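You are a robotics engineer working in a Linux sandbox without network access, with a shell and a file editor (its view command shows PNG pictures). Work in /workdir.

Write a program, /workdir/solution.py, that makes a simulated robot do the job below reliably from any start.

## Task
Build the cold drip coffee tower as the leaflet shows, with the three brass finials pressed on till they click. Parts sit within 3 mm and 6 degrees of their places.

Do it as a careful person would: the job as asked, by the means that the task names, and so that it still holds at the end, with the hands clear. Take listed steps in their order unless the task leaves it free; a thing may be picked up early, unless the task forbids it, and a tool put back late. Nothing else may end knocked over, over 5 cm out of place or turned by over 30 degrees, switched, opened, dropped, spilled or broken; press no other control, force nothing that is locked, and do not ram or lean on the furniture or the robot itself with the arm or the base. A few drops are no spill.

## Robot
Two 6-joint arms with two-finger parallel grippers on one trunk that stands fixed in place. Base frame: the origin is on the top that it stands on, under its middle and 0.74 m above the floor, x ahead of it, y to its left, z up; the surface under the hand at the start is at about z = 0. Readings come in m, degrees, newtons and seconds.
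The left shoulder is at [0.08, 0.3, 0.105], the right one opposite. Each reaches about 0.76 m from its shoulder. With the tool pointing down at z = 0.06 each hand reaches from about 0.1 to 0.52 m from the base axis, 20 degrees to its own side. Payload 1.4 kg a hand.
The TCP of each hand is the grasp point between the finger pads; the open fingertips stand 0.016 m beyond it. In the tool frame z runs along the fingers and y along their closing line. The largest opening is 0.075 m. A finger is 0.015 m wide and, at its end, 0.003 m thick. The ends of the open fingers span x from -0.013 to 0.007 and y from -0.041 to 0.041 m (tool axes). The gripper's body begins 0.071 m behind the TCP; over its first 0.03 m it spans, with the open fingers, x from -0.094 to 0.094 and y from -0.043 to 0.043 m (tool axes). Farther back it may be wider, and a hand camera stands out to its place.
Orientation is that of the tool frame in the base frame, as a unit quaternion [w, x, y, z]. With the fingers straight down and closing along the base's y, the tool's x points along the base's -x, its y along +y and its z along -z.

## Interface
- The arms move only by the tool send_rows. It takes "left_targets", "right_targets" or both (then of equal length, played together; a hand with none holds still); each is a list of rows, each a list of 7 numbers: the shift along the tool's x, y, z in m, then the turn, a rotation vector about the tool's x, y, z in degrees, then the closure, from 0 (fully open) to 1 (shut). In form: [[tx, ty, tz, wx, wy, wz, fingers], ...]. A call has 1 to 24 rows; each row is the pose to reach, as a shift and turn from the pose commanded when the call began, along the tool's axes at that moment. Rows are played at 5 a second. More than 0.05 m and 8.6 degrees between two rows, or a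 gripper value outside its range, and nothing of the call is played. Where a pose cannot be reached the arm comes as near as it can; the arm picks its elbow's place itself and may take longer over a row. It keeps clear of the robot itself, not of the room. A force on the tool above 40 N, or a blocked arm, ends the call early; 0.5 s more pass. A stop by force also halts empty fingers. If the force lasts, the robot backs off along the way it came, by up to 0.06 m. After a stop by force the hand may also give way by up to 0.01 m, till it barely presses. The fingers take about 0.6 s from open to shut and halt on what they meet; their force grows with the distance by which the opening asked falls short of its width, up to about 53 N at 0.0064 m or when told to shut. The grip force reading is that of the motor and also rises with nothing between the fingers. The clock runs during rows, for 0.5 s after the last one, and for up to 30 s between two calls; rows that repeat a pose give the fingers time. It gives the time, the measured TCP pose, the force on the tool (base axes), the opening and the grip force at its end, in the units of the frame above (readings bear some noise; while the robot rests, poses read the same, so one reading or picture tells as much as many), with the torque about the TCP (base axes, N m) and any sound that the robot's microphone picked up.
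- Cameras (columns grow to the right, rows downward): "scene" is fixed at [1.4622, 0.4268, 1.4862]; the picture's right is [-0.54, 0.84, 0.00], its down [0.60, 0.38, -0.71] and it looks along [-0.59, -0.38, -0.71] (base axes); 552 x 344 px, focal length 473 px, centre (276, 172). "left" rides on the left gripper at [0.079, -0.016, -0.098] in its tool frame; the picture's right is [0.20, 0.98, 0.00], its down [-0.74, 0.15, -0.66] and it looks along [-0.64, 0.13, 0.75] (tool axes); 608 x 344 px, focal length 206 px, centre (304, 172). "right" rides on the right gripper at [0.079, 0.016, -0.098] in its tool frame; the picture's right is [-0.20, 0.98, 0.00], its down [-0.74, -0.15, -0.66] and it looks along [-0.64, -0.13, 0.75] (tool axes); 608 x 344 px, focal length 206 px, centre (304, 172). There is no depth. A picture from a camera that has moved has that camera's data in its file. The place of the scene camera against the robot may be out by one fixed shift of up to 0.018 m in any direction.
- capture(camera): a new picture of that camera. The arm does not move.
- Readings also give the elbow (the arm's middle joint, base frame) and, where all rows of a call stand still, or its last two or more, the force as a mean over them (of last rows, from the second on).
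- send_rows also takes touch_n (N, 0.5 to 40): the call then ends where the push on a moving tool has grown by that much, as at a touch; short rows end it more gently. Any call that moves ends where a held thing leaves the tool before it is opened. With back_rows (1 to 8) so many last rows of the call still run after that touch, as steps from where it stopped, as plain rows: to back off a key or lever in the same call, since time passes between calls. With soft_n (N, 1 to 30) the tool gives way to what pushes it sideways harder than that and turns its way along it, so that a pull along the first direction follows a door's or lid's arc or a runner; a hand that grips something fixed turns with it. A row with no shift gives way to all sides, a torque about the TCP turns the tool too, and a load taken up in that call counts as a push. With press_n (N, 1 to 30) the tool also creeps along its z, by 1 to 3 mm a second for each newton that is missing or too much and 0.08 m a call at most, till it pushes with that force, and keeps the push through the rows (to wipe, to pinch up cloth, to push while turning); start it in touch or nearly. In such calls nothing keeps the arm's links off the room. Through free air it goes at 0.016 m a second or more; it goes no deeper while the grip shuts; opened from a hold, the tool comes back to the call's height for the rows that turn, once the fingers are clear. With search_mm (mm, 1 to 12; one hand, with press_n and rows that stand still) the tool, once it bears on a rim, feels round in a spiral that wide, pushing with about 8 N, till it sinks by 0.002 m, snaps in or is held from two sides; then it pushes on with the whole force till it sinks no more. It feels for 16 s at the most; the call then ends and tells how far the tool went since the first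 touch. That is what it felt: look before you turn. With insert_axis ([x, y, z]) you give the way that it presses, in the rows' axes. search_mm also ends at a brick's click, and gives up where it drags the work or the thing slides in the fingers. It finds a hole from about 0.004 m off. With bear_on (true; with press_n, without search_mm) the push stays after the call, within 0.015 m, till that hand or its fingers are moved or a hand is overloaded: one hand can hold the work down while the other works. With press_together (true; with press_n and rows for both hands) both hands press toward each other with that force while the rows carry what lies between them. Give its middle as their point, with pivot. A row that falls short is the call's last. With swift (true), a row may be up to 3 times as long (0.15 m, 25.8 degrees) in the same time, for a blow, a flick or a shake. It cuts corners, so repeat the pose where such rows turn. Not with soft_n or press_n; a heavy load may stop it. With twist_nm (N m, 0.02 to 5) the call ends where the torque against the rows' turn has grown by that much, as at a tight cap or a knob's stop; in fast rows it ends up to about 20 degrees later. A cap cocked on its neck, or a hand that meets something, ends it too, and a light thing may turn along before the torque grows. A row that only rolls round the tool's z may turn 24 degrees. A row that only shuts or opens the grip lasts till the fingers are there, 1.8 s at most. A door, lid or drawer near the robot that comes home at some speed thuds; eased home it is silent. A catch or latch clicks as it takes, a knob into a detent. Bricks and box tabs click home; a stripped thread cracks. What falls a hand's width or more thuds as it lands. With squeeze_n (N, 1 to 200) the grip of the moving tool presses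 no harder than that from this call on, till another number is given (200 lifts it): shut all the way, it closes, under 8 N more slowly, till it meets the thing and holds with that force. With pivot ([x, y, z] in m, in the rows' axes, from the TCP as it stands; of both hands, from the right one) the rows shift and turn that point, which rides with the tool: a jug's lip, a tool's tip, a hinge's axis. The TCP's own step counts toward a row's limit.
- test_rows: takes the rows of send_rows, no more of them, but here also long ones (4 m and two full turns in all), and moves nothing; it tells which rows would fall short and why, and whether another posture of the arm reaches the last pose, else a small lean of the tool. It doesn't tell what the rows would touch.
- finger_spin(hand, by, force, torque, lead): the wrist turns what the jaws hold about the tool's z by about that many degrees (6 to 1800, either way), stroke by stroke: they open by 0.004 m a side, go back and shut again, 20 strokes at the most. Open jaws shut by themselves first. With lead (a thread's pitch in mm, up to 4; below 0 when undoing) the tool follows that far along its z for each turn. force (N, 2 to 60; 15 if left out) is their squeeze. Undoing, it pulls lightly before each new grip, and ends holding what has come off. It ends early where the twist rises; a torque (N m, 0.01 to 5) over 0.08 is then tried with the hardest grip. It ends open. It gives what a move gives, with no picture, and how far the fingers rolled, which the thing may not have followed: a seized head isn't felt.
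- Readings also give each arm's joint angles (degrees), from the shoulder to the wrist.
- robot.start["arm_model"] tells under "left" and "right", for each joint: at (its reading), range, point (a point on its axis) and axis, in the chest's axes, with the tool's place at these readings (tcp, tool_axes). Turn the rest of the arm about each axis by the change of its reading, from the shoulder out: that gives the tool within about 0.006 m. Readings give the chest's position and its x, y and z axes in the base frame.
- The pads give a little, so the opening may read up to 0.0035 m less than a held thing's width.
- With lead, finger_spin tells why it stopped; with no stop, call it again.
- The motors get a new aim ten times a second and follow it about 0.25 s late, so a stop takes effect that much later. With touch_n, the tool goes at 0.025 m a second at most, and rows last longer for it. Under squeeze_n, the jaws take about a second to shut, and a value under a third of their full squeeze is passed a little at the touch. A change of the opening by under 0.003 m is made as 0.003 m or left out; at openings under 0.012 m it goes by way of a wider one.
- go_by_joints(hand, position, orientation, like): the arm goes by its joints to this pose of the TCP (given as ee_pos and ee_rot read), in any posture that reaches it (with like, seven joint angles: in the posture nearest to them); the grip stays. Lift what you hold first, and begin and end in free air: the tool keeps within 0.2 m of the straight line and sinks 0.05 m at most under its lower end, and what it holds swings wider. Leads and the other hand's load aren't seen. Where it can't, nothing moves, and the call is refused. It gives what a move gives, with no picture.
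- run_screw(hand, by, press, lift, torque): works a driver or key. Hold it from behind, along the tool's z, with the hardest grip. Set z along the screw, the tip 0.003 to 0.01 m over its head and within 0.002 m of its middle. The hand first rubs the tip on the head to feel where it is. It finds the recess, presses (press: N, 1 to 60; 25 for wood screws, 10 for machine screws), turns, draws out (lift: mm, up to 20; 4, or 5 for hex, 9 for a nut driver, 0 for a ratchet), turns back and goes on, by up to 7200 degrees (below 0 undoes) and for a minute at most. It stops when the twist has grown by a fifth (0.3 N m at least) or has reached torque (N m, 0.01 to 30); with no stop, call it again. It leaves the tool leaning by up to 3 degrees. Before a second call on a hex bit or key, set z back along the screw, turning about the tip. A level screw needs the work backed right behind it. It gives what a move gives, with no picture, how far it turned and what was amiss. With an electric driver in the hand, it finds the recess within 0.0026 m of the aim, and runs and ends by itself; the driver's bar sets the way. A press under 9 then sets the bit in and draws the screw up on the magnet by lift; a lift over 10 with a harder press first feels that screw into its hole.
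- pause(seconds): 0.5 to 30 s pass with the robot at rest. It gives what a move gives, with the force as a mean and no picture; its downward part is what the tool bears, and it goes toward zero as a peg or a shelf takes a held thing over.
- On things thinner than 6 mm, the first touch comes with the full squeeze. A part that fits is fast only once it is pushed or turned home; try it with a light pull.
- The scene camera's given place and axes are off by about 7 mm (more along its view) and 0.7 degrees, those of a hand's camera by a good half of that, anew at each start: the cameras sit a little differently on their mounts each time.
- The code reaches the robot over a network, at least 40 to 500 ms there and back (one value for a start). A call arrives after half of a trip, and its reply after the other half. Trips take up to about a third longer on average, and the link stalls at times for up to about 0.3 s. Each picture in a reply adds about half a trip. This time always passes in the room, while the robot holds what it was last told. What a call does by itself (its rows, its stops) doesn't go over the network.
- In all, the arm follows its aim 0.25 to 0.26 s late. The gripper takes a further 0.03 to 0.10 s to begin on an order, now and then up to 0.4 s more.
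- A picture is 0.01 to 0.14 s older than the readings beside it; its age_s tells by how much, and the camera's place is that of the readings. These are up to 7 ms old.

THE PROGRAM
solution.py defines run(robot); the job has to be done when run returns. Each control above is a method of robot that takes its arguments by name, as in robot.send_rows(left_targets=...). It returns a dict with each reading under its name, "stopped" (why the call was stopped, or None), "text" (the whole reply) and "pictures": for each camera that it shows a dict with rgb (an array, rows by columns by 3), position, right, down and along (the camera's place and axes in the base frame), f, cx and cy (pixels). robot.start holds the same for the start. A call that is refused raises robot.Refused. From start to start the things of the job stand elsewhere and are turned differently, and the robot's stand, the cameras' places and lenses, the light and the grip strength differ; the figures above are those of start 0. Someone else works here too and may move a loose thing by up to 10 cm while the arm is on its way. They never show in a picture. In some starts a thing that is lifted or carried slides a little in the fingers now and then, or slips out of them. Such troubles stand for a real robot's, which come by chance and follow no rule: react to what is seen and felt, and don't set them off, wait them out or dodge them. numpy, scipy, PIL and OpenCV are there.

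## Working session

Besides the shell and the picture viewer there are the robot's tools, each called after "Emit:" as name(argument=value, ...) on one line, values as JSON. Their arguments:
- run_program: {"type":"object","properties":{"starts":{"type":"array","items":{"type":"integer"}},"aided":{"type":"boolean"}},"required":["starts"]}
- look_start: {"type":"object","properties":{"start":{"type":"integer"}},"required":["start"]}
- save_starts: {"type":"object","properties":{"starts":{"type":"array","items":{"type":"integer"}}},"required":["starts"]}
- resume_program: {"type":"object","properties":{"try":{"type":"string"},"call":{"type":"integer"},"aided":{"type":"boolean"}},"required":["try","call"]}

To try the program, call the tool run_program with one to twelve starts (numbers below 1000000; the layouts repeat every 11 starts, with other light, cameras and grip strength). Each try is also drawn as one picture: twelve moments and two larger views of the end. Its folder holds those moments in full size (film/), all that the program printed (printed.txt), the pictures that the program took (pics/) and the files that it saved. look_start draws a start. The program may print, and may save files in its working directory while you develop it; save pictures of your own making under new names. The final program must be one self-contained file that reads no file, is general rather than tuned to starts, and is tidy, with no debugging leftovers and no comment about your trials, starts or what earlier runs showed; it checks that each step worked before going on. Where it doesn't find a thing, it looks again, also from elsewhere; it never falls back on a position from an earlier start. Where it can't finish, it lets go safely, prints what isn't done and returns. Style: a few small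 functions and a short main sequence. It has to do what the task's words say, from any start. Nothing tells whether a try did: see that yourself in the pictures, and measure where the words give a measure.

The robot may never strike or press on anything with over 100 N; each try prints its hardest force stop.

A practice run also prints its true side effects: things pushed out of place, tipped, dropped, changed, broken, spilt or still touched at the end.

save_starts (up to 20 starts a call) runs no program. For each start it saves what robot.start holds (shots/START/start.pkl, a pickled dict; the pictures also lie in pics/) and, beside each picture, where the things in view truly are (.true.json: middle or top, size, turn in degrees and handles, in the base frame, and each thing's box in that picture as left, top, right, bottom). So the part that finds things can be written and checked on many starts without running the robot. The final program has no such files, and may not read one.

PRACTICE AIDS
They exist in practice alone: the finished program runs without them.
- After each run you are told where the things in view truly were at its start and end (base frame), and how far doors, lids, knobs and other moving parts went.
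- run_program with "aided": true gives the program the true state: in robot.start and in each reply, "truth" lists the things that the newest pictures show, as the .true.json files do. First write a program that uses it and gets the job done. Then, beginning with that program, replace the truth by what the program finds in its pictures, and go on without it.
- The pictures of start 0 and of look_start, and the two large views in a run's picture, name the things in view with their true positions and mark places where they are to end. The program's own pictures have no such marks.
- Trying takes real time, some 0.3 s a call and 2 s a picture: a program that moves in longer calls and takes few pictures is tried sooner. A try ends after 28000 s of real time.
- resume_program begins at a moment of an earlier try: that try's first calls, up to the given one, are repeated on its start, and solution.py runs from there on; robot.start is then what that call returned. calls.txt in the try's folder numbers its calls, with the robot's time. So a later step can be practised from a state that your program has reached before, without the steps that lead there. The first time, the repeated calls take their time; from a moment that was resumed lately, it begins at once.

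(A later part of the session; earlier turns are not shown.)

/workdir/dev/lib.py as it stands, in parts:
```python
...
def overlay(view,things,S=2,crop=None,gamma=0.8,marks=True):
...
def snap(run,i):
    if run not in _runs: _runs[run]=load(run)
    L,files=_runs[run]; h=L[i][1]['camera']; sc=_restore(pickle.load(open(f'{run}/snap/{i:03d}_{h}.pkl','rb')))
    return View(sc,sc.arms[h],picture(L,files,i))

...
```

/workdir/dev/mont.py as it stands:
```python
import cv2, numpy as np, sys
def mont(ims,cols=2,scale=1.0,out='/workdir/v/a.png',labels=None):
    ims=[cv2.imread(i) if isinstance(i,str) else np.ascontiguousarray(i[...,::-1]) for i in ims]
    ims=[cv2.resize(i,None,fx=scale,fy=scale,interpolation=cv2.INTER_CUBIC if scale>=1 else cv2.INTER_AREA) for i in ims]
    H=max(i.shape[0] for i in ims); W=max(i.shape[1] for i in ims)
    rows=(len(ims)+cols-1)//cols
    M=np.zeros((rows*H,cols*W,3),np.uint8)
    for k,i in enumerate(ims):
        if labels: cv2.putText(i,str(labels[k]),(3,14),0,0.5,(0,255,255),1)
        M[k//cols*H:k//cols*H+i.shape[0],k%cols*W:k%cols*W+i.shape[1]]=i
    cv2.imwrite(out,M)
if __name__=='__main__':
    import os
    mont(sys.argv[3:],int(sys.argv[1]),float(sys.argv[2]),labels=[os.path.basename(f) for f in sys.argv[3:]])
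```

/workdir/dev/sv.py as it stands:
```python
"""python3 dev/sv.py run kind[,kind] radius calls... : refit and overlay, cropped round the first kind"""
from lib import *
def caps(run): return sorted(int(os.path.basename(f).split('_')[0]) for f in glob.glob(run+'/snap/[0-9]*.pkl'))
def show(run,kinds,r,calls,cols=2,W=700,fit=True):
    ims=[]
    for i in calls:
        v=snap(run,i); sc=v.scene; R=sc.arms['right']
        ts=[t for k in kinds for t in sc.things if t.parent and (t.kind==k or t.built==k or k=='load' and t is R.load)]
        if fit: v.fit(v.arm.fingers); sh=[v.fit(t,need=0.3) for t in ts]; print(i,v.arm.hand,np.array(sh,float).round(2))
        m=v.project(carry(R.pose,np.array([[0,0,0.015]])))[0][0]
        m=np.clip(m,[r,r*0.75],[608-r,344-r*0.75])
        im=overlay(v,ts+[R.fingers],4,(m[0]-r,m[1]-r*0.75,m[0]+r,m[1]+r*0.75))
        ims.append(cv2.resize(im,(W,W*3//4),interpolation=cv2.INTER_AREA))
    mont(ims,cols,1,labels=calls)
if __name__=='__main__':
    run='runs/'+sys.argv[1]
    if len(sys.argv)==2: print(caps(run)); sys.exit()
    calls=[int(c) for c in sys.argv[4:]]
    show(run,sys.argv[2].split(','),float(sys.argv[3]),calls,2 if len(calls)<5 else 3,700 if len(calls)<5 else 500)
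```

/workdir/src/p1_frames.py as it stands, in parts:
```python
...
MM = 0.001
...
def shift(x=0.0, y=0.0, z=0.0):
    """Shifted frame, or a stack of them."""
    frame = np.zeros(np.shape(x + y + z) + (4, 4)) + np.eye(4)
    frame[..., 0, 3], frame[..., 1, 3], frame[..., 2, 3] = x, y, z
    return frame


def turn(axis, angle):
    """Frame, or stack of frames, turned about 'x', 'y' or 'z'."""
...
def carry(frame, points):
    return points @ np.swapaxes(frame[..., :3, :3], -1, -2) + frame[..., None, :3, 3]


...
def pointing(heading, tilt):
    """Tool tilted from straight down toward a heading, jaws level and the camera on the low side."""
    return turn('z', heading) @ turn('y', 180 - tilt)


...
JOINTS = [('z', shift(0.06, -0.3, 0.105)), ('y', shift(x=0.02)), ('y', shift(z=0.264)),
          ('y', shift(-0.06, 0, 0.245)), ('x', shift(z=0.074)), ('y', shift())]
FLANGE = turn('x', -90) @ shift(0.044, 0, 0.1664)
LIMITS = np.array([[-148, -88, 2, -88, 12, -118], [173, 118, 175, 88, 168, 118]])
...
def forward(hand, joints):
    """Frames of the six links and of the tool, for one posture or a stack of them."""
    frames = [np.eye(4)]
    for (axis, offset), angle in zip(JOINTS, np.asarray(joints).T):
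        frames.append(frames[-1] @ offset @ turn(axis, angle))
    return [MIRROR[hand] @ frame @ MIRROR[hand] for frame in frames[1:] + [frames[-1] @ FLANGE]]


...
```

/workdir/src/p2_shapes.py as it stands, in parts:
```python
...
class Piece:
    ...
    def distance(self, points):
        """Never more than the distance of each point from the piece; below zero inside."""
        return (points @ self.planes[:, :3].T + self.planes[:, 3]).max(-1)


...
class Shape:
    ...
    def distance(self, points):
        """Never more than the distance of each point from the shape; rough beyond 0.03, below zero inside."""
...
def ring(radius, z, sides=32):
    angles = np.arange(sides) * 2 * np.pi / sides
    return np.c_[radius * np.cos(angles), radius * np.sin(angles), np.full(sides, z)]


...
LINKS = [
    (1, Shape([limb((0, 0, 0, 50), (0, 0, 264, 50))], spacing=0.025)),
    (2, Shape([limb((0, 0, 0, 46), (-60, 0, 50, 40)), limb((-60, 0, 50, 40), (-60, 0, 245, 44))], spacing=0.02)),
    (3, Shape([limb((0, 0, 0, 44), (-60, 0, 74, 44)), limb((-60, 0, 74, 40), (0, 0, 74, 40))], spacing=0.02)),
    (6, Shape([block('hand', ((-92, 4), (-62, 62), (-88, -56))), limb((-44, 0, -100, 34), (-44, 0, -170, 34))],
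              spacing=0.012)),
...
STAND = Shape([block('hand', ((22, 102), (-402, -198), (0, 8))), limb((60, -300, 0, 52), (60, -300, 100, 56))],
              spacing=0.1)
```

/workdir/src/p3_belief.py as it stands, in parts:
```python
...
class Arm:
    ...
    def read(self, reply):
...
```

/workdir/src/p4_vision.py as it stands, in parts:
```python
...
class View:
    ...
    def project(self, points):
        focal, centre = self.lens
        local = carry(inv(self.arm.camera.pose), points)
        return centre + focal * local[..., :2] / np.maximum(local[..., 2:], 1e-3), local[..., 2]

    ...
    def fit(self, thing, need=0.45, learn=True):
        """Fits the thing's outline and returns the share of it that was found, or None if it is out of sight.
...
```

```bash
cd /workdir; export OMP_NUM_THREADS=1 OPENBLAS_NUM_THREADS=1; cat > dev/r2.py <<'E'
exec(open('/workdir/dev/lib.py').read())
def inv2(tool,back):
    wrist = inv(JOINTS[0][1]) @ tool @ inv(FLANGE)
    heading = np.degrees(np.arctan2(wrist[..., 1, 3], wrist[..., 0, 3]))
    heading=(heading+180*back+180)%360-180
    wrist = turn('z', -heading) @ wrist
    pitch = (np.arctan2(wrist[..., 0, 1], wrist[..., 2, 1]) + np.pi / 2) % (2 * np.pi) - np.pi / 2
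    out = wrist[..., 0, 3] - 0.02 - 0.074 * np.sin(pitch)
    up = wrist[..., 2, 3] - 0.074 * np.cos(pitch)
    upper, fore = 0.264, np.hypot(0.06, 0.245)
    cosine = (out ** 2 + up ** 2 - upper ** 2 - fore ** 2) / (2 * upper * fore)
    bend = np.arccos(np.where(abs(cosine) < 0.98, cosine, np.nan))
    shoulder = np.arctan2(out, up) - np.arctan2(fore * np.sin(bend), upper + fore * np.cos(bend))
    elbow = bend + np.arctan2(0.06, 0.245)
    return np.degrees(np.stack([np.radians(heading), shoulder, elbow, pitch - shoulder - elbow,
                                np.arccos(np.clip(wrist[..., 1, 1], -1, 1)),
                                np.arctan2(wrist[..., 1, 0], -wrist[..., 1, 2])], -1))
def own_gap(j):
    F=forward('right',j); B=[(s,F[n]) for n,s in LINKS]; g=1
    for s,p in B[2:]:
        for so,po in (B[0],(STAND,np.eye(4))):
            g=min(g,so.distance(carry(inv(po)@p,s.dots)).min())
    return g
OFF=np.array([0,-0.5,1,2.5,0,0])
for name,z,tilts in (('dark',0.26,(40,50,60,70)),('finial',0.32,(50,55,65,75,85)),('needle',0.52,(75,80,85,90,95))):
  for r in ((0.115,0.135,0.16) if name!='needle' else (0.178,0.2,0.22)):
    for tilt in tilts:
        out=[]
        for d in (0,15,30,45,60):
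            T=shift(0.06+r,-0.3,z)@pointing(d,tilt); w=(T@inv(FLANGE))[:2,3]-[0.06,-0.3]
            best=None
            for back in (0,1):
                j=inv2(T,back); h=np.nan_to_num(np.minimum(j-OFF-LIMITS[0],LIMITS[1]-j+OFF).min(),nan=-90)
                if best is None or h>best[0]: best=(h,back,j)
            h,back,j=best
            out.append(f'{"b" if back else " "}h{h:4.0f} w{norm(w)*1000:3.0f} g{own_gap(j)*1000 if h>-50 else 0:3.0f} J2{j[1]:4.0f}')
        print(name,r,tilt,' |'.join(out))
E
python3 dev/r2.py
```

```text
dark 0.115 40  h   6 w 42 g 35 J2 -47 | h   1 w 48 g 34 J2 -44 | h -10 w 63 g 43 J2 -38 | h -20 w 82 g 56 J2 -32 | h -29 w101 g 48 J2 -26
dark 0.115 50  h  13 w 16 g 36 J2 -56 | h  -8 w 32 g 31 J2 -47 | h -24 w 58 g 40 J2 -37 | h -33 w 83 g 35 J2 -29 |bh -34 w108 g 24 J2 -62
dark 0.115 60 bh  20 w  7 g 33 J2 -65 |bh -11 w 32 g 29 J2 -61 |bh -16 w 62 g 23 J2 -64 |bh -17 w 91 g 20 J2 -68 |bh -19 w119 g 19 J2 -71
dark 0.115 70 bh  13 w 26 g 30 J2 -75 |bh  14 w 42 g 27 J2 -75 |bh   7 w 71 g 21 J2 -76 |bh   0 w101 g 20 J2 -79 |bh  -5 w130 g 19 J2 -81
dark 0.135 40  h   9 w 62 g 41 J2 -44 | h   6 w 67 g 41 J2 -42 | h  -3 w 80 g 48 J2 -37 | h -13 w 98 g 63 J2 -31 | h -23 w117 g 60 J2 -24
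dark 0.135 50  h  17 w 36 g 41 J2 -53 | h   8 w 47 g 39 J2 -48 | h  -9 w 70 g 46 J2 -39 | h -22 w 96 g 53 J2 -30 | h -32 w121 g 45 J2 -22
dark 0.135 60  h  25 w 13 g 38 J2 -63 | h  -6 w 36 g 27 J2 -49 | h -26 w 68 g 33 J2 -36 |bh -30 w 99 g 12 J2 -66 |bh -27 w129 g 13 J2 -70
dark 0.135 70 bh  16 w  6 g 33 J2 -72 |bh  -3 w 37 g 19 J2 -68 |bh  -7 w 72 g 14 J2 -72 |bh  -9 w106 g 14 J2 -77 |bh -11 w138 g 15 J2 -80
dark 0.16 40  h  13 w 87 g 50 J2 -40 | h  11 w 91 g 49 J2 -39 | h   4 w103 g 56 J2 -34 | h  -6 w120 g 70 J2 -28 | h -17 w139 g 75 J2 -21
dark 0.16 50  h  21 w 61 g 50 J2 -49 | h  16 w 69 g 49 J2 -46 | h   4 w 89 g 55 J2 -39 | h -11 w114 g 69 J2 -29 | h -24 w140 g 62 J2 -20
dark 0.16 60  h  30 w 38 g 45 J2 -59 | h  20 w 53 g 42 J2 -53 | h  -1 w 82 g 47 J2 -40 | h -21 w113 g 58 J2 -27 | h -33 w145 g 45 J2 -17
dark 0.16 70  h  20 w 19 g 35 J2 -69 | h  14 w 43 g 30 J2 -56 | h -18 w 80 g 29 J2 -37 |bh -25 w117 g  3 J2 -74 |bh -20 w152 g  8 J2 -79
finial 0.115 50  h   5 w 16 g 54 J2 -45 | h -19 w 32 g 43 J2 -36 | h -36 w 58 g 44 J2 -28 | h -46 w 83 g 30 J2 -21 |bh -42 w108 g 24 J2 -49
finial 0.115 55  h   9 w  4 g 59 J2 -50 | h -38 w 30 g 36 J2 -33 |bh -39 w 59 g 32 J2 -46 |bh -35 w 87 g 31 J2 -50 |bh -33 w113 g 25 J2 -53
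finial 0.115 65 bh  18 w 17 g 65 J2 -59 |bh   1 w 37 g 59 J2 -57 |bh  -9 w 66 g 47 J2 -58 |bh -14 w 96 g 39 J2 -61 |bh -16 w125 g 32 J2 -63
finial 0.115 75 bh  20 w 34 g 65 J2 -68 |bh  20 w 48 g 63 J2 -69 |bh  11 w 76 g 56 J2 -70 |bh   4 w106 g 50 J2 -72 |bh  -1 w135 g 44 J2 -73
finial 0.115 85 bh  11 w 47 g 60 J2 -78 |bh  10 w 59 g 58 J2 -79 |bh   8 w 85 g 55 J2 -80 |bh   6 w115 g 53 J2 -82 |bh   5 w144 g 52 J2 -83
finial 0.135 50  h   8 w 36 g 61 J2 -43 | h  -2 w 47 g 54 J2 -38 | h -20 w 70 g 56 J2 -29 | h -35 w 96 g 50 J2 -21 | h -45 w121 g 36 J2 -14
finial 0.135 55  h  13 w 24 g 65 J2 -48 | h  -5 w 40 g 54 J2 -40 | h -27 w 68 g 54 J2 -29 | h -41 w 97 g 40 J2 -20 |bh -42 w125 g 16 J2 -52
finial 0.135 65  h  22 w  3 g 71 J2 -57 | h -38 w 35 g 32 J2 -35 |bh -29 w 69 g 33 J2 -54 |bh -25 w102 g 30 J2 -58 |bh -24 w134 g 25 J2 -62
finial 0.135 75 bh  22 w 14 g 70 J2 -66 |bh  12 w 40 g 60 J2 -65 |bh   2 w 75 g 50 J2 -67 |bh  -2 w110 g 45 J2 -70 |bh  -6 w143 g 40 J2 -72
finial 0.135 85 bh  13 w 27 g 63 J2 -75 |bh  11 w 47 g 59 J2 -77 |bh   9 w 81 g 54 J2 -80 |bh   7 w116 g 52 J2 -82 |bh   5 w150 g 50 J2 -83
finial 0.16 50  h  12 w 61 g 70 J2 -40 | h   6 w 69 g 66 J2 -37 | h  -7 w 89 g 67 J2 -29 | h -23 w114 g 73 J2 -20 | h -37 w140 g 51 J2 -12
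finial 0.16 55  h  17 w 49 g 75 J2 -44 | h   9 w 60 g 69 J2 -40 | h  -9 w 85 g 68 J2 -31 | h -28 w113 g 67 J2 -20 | h -42 w142 g 45 J2 -11
finial 0.16 65  h  27 w 28 g 79 J2 -54 | h  10 w 47 g 66 J2 -46 | h -19 w 80 g 60 J2 -31 | h -41 w115 g 50 J2 -19 |bh -35 w148 g 12 J2 -60
finial 0.16 75  h  26 w 11 g 77 J2 -63 | h  -6 w 42 g 46 J2 -45 |bh -27 w 81 g 31 J2 -60 |bh -16 w119 g 33 J2 -67 |bh -14 w155 g 31 J2 -71
finial 0.16 85 bh  16 w  2 g 66 J2 -72 |bh  -1 w 42 g 49 J2 -71 |bh   5 w 83 g 48 J2 -77 |bh   7 w123 g 48 J2 -81 |bh   6 w161 g 48 J2 -83
needle 0.178 75  h -90 w 29 g  0 J2 nan | h -90 w 51 g  0 J2 nan | h -90 w 89 g  0 J2 nan | h -90 w128 g  0 J2 nan | h -90 w166 g  0 J2 nan
needle 0.178 80  h   8 w 22 g 83 J2 -20 | h -90 w 49 g  0 J2 nan | h -90 w 89 g  0 J2 nan | h -90 w129 g  0 J2 nan | h -90 w168 g  0 J2 nan
needle 0.178 85  h  20 w 16 g129 J2 -28 | h   0 w 47 g 51 J2 -17 | h -90 w 89 g  0 J2 nan | h -90 w131 g  0 J2 nan | h -90 w171 g  0 J2 nan
needle 0.178 90  h  30 w 12 g141 J2 -35 | h  -5 w 46 g117 J2 -32 |bh  -4 w 90 g 66 J2 -38 |bh  -4 w132 g 31 J2 -34 | h -62 w172 g  0 J2  19
needle 0.178 95  h  39 w  8 g143 J2 -40 | h  -6 w 46 g157 J2 -43 |bh  -1 w 90 g135 J2 -53 |bh   8 w133 g 95 J2 -49 |bh   5 w174 g 44 J2 -43
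needle 0.2 75  h -90 w 51 g  0 J2 nan | h -90 w 68 g  0 J2 nan | h -90 w103 g  0 J2 nan | h -90 w142 g  0 J2 nan | h -90 w180 g  0 J2 nan
needle 0.2 80  h  12 w 44 g 97 J2 -19 | h   4 w 64 g 53 J2 -12 | h -90 w101 g  0 J2 nan | h -90 w142 g  0 J2 nan | h -90 w182 g  0 J2 nan
needle 0.2 85  h  24 w 38 g138 J2 -27 | h  19 w 60 g107 J2 -23 | h -90 w101 g  0 J2 nan | h -90 w143 g  0 J2 nan | h -90 w184 g  0 J2 nan
needle 0.2 90  h  34 w 34 g142 J2 -33 | h  15 w 58 g140 J2 -31 | h  -8 w100 g133 J2 -26 | h -62 w144 g  0 J2   9 | h -90 w185 g  0 J2 nan
needle 0.2 95  h  43 w 30 g143 J2 -38 | h  13 w 57 g145 J2 -37 | h  -7 w100 g158 J2 -34 |bh   0 w144 g100 J2 -52 |bh   3 w187 g 33 J2 -42
needle 0.22 75  h -90 w 71 g  0 J2 nan | h -90 w 85 g  0 J2 nan | h -90 w117 g  0 J2 nan | h -90 w156 g  0 J2 nan | h -90 w195 g  0 J2 nan
needle 0.22 80  h  15 w 64 g108 J2 -17 | h  11 w 80 g 78 J2 -13 | h -90 w115 g  0 J2 nan | h -90 w156 g  0 J2 nan | h -90 w196 g  0 J2 nan
needle 0.22 85  h  27 w 58 g139 J2 -25 | h  26 w 76 g126 J2 -22 | h   3 w114 g 87 J2 -12 | h -90 w156 g  0 J2 nan | h -90 w197 g  0 J2 nan
needle 0.22 90  h  37 w 54 g142 J2 -31 | h  27 w 73 g141 J2 -29 | h   0 w113 g140 J2 -24 | h -62 w156 g  0 J2  13 | h -90 w199 g  0 J2 nan
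needle 0.22 95  h  46 w 50 g143 J2 -36 | h  25 w 71 g144 J2 -35 | h  -0 w112 g151 J2 -32 |bh  -5 w156 g121 J2 -58 | h -51 w200 g  0 J2  13
```

View /workdir/start0/pics/000_scene.png

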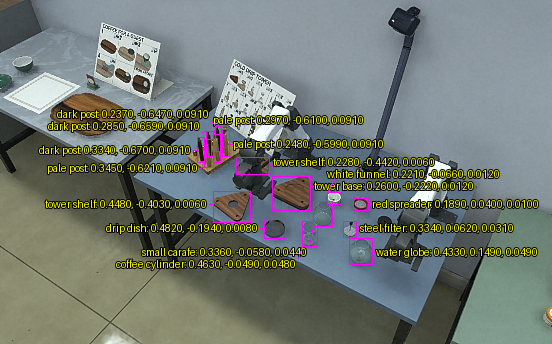

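```bash
cd /workdir; export OMP_NUM_THREADS=1 OPENBLAS_NUM_THREADS=1; grep -n "" runs/019_start6/printed.txt | sed -n '/choose coffee/,/choose dark/p' | cut -c1-150; python3 dev/sv.py 019_start6 "load,coffee cylinder,lower shelf" 110 245 246 249 253
```

```text
72:[223 392s 283r] choose coffee cylinder [35.      1.19    1.1929] [ 0.4135 -0.0172  0.    ]
73:[226 396s 285r] pick 0.73 [ 1.8 -7.  44.1 -8.4  2.3 -6.4]
74:[228 398s 286r] pick 0.67 [ 0.8  1.6 17.2 -2.8  2.4 -0.6]
75:[231 403s 288r] closed 0.0541 [-0.9 -0.7  0.6 -3.1  2.1  0.8]
76:[233 405s 290r] lifted 0.0541 [0.69] [ 1.9  0.4  0.   7.6 -3.  -4.3]
77:[237 414s 297r] hover [0.63 0.68 0.83 0.45] [-2.5 -4.3 25.2] 2.3 sd [0.3 0.3 0.2] lag [ 0.1  0.2 -0.5 -0.3  0.1  0.4]
78:[242 418s 301r] near [0.66 0.72 0.76 0.55] [ 1.1 -0.8 15.8] 0.3 sd [0.2 0.2 0.2] lag [ 0.  -0.3  0.1 -0.9  0.   0.1]
79:[246 422s 304r] near [0.67 0.75 0.78 0.53] [-0.5 -0.1 16.4] 0.3 sd [0.2 0.2 0.2] lag [-0.1  0.3 -0.9 -0.2 -0.1  0. ]
80:[249 425s 307r] down [0.54 0.73 0.67 0.46] [ 0.7  0.6 -0.7] 0.2 sd [0.2 0.2 0.2] lag [ 0.2 -0.3 -0.1 -0.8  0.1  0.1]
81:[253 429s 310r] after [0.54 0.82 0.69 0.63] [ 1. -0. -8.] 0.3 sd [0.2 0.2 0.2] lag [ 0.3  0.2 -0.3  0.2  0.2  0.1]
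82:[254 435s 312r] choose filter [36.      1.1931  1.1851] [0.3307 0.0138 0.    ]
83:[257 441s 314r] pick 0.79 [ 3.7 -2.7 32.3  2.3 -0.  -6.6]
84:[259 442s 315r] pick 0.92 [-1.3  0.1 12.4 -5.  -2.5  6.7]
85:[261 445s 316r] closed 0.0112 [ 0.1  1.1 -0.2  4.2 -0.7 -0.3]
86:[263 447s 318r] lifted 0.0112 [0.93] [  0.9   0.6   0.7 -11.5  -3.   -0.3]
87:[267 458s 326r] hover [0.88 0.95 0.79 0.74] [-2.1 -0.3 88. ] 0.6 sd [0.3 0.2 0.3] lag [ 0.1 -0.1  0.3 -0.3 -0.  -0.2]
88:[271 461s 329r] near [0.87 0.87 0.78 0.8 ] [-0.  -1.4 74.9] 0.1 sd [0.3 0.2 0.3] lag [-0.1 -0.  -0.1  0.2  0.  -0.3]
89:[275 464s 331r] near [0.84 0.86 0.8  0.81] [ 0.3 -0.7 74.7] 0.2 sd [0.2 0.1 0.3] lag [ 0.1 -0.4  0.2 -0.3 -0.  -0.3]
90:[279 472s 340r] down [0.74 0.93 0.66 0.87] [ 1.   0.8 -0.2] 0.3 sd [0.4 0.4 0.2] lag [ 0.2  0.1  0.3 -0.1  0.2  0. ]
91:[284 477s 344r] after [0.7  0.98 0.72 0.88] [ 0.3  0.3 -0.7] 0.5 sd [0.3 0.3 0.2] lag [ 0.2  0.2 -0.5  0.4  0.2  0.3]
92:[285 483s 347r] choose spreader [35.      0.9744  1.1928] [0.1534 0.0178 0.    ]
93:[289 493s 351r] pick 1.0 [ -0.7  -2.5  29.4   5.8   3.4 -13.3]
94:[291 495s 352r] pick 0.98 [-1.3  0.1 12.1  7.8  0.8  0.6]
95:[294 499s 354r] closed 0.0561 [-0.2 -0.8 -0.9 -6.5  5.1 -3. ]
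96:[296 501s 356r] lifted 0.0561 [0.89] [-0.2  0.   0.7 -1.  -8.7 -2.9]
97:[302 516s 369r] hover [0.69 0.85 0.71 0.57] [-0.8  2.2 20.5] 0.4 sd [0.4 0.2 0.3] lag [-0.1 -0.  -0.  -0.1 -0.1 -0.1]
98:[305 518s 371r] near [0.76 0.84 0.68 0.58] [ 0.4  0.1 10.4] 0.3 sd [0.3 0.2 0.2] lag [-0.2 -0.4  0.5 -0.7 -0.3 -0.1]
99:[308 521s 374r] down [0.72 0.85 0.46 0.71] [2.7 3.3 4.5] 2.3 sd [0.3 0.2 0.2] lag [ 0.3 -0.1  1.2  0.1  0.1  0.3]
100:[317 537s 385r] near [0.83 0.67 0.72 0.68] [0.3 0.1 9.9] 0.1 sd [0.3 0.2 0.2] lag [ 0.3  0.1 -0.2 -0.  -0.   0.2]
101:[320 539s 388r] down [0.76 0.88 0.69 0.85] [-0.3  0.2  0.3] 0.4 sd [0.3 0.2 0.2] lag [ 0.3  0.1  0.2 -0.3  0.1  0.1]
102:[324 544s 391r] after [0.66 0.89 0.77 0.8 ] [-0.6 -0.  -0.6] 2.0 sd [0.3 0.2 0.2] lag [ 0.3 -0.  -0.   0.1  0.   0.1]
103:[325 549s 393r] choose dark post [35.      0.8271  0.8671] [ 0.2674 -0.6445  0.0224]
245 right [0.75 0.76 0.68]
246 left [0.52 0.52 0.77]
249 left [0.46 0.5  0.66]
253 left [0.63 0.69]
```

View /workdir/v/a.png

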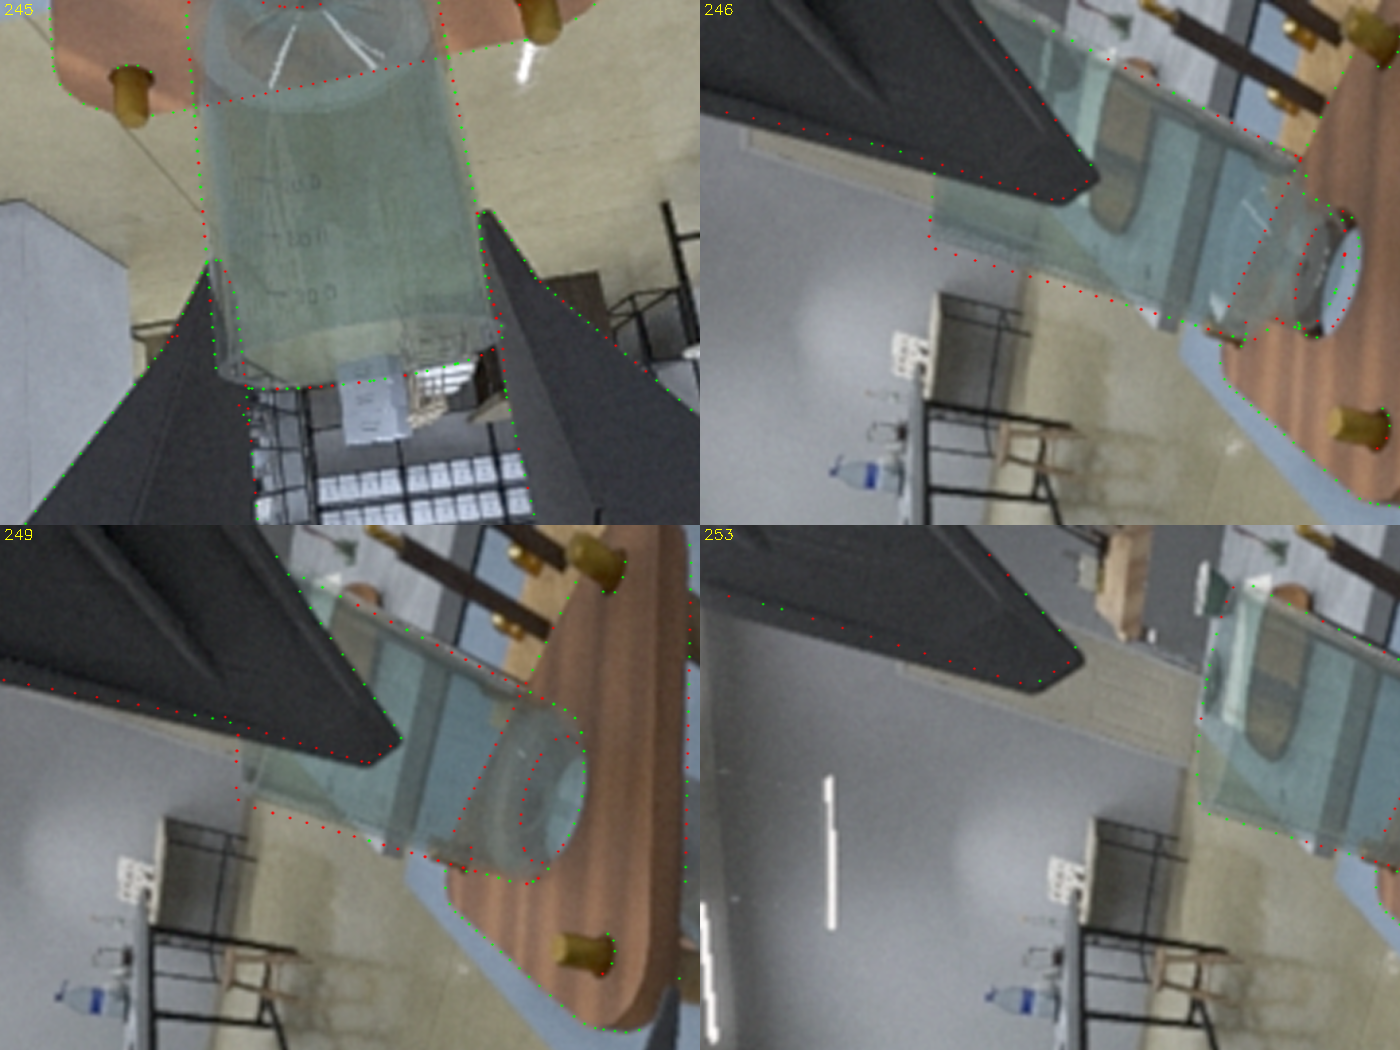

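```bash
cd /workdir; export OMP_NUM_THREADS=1 OPENBLAS_NUM_THREADS=1; cat > dev/c1.py <<'E'
exec(open('/workdir/dev/lib.py').read())
run='runs/019_start6'
ims=[]
for i,r in ((233,90),(237,90),(242,90),(226,90)):
    v=snap(run,i); t=[t for t in v.scene.things if t.kind=='coffee cylinder'][0]
    m=v.project(carry(t.pose,np.array([[0,0,0.015]])))[0][0]; r=55
    m=np.clip(m,[r,r*0.75],[608-r,344-r*0.75])
    im=overlay(v,[],6,(m[0]-r,m[1]-r*0.75,m[0]+r,m[1]+r*0.75)); x0,y0=int((m[0]-r)*6),int((m[1]-r*.75)*6)
    v.fit(t,need=0.3)
    for rad,z,c in ((19.5,0,(255,0,0)),(19.5,20,(255,255,0)),(28,20,(0,255,255))):
        p=(v.project(carry(t.pose,ring(rad,z,24)*MM))[0]+0.5)*6-[x0,y0]
        for q in p: cv2.circle(im,tuple(q.astype(int).tolist()),2,c,-1)
    ims.append(cv2.resize(im,(660,495)))
mont(ims,2,1)
E
python3 dev/c1.py
```

```text
(no output)
```

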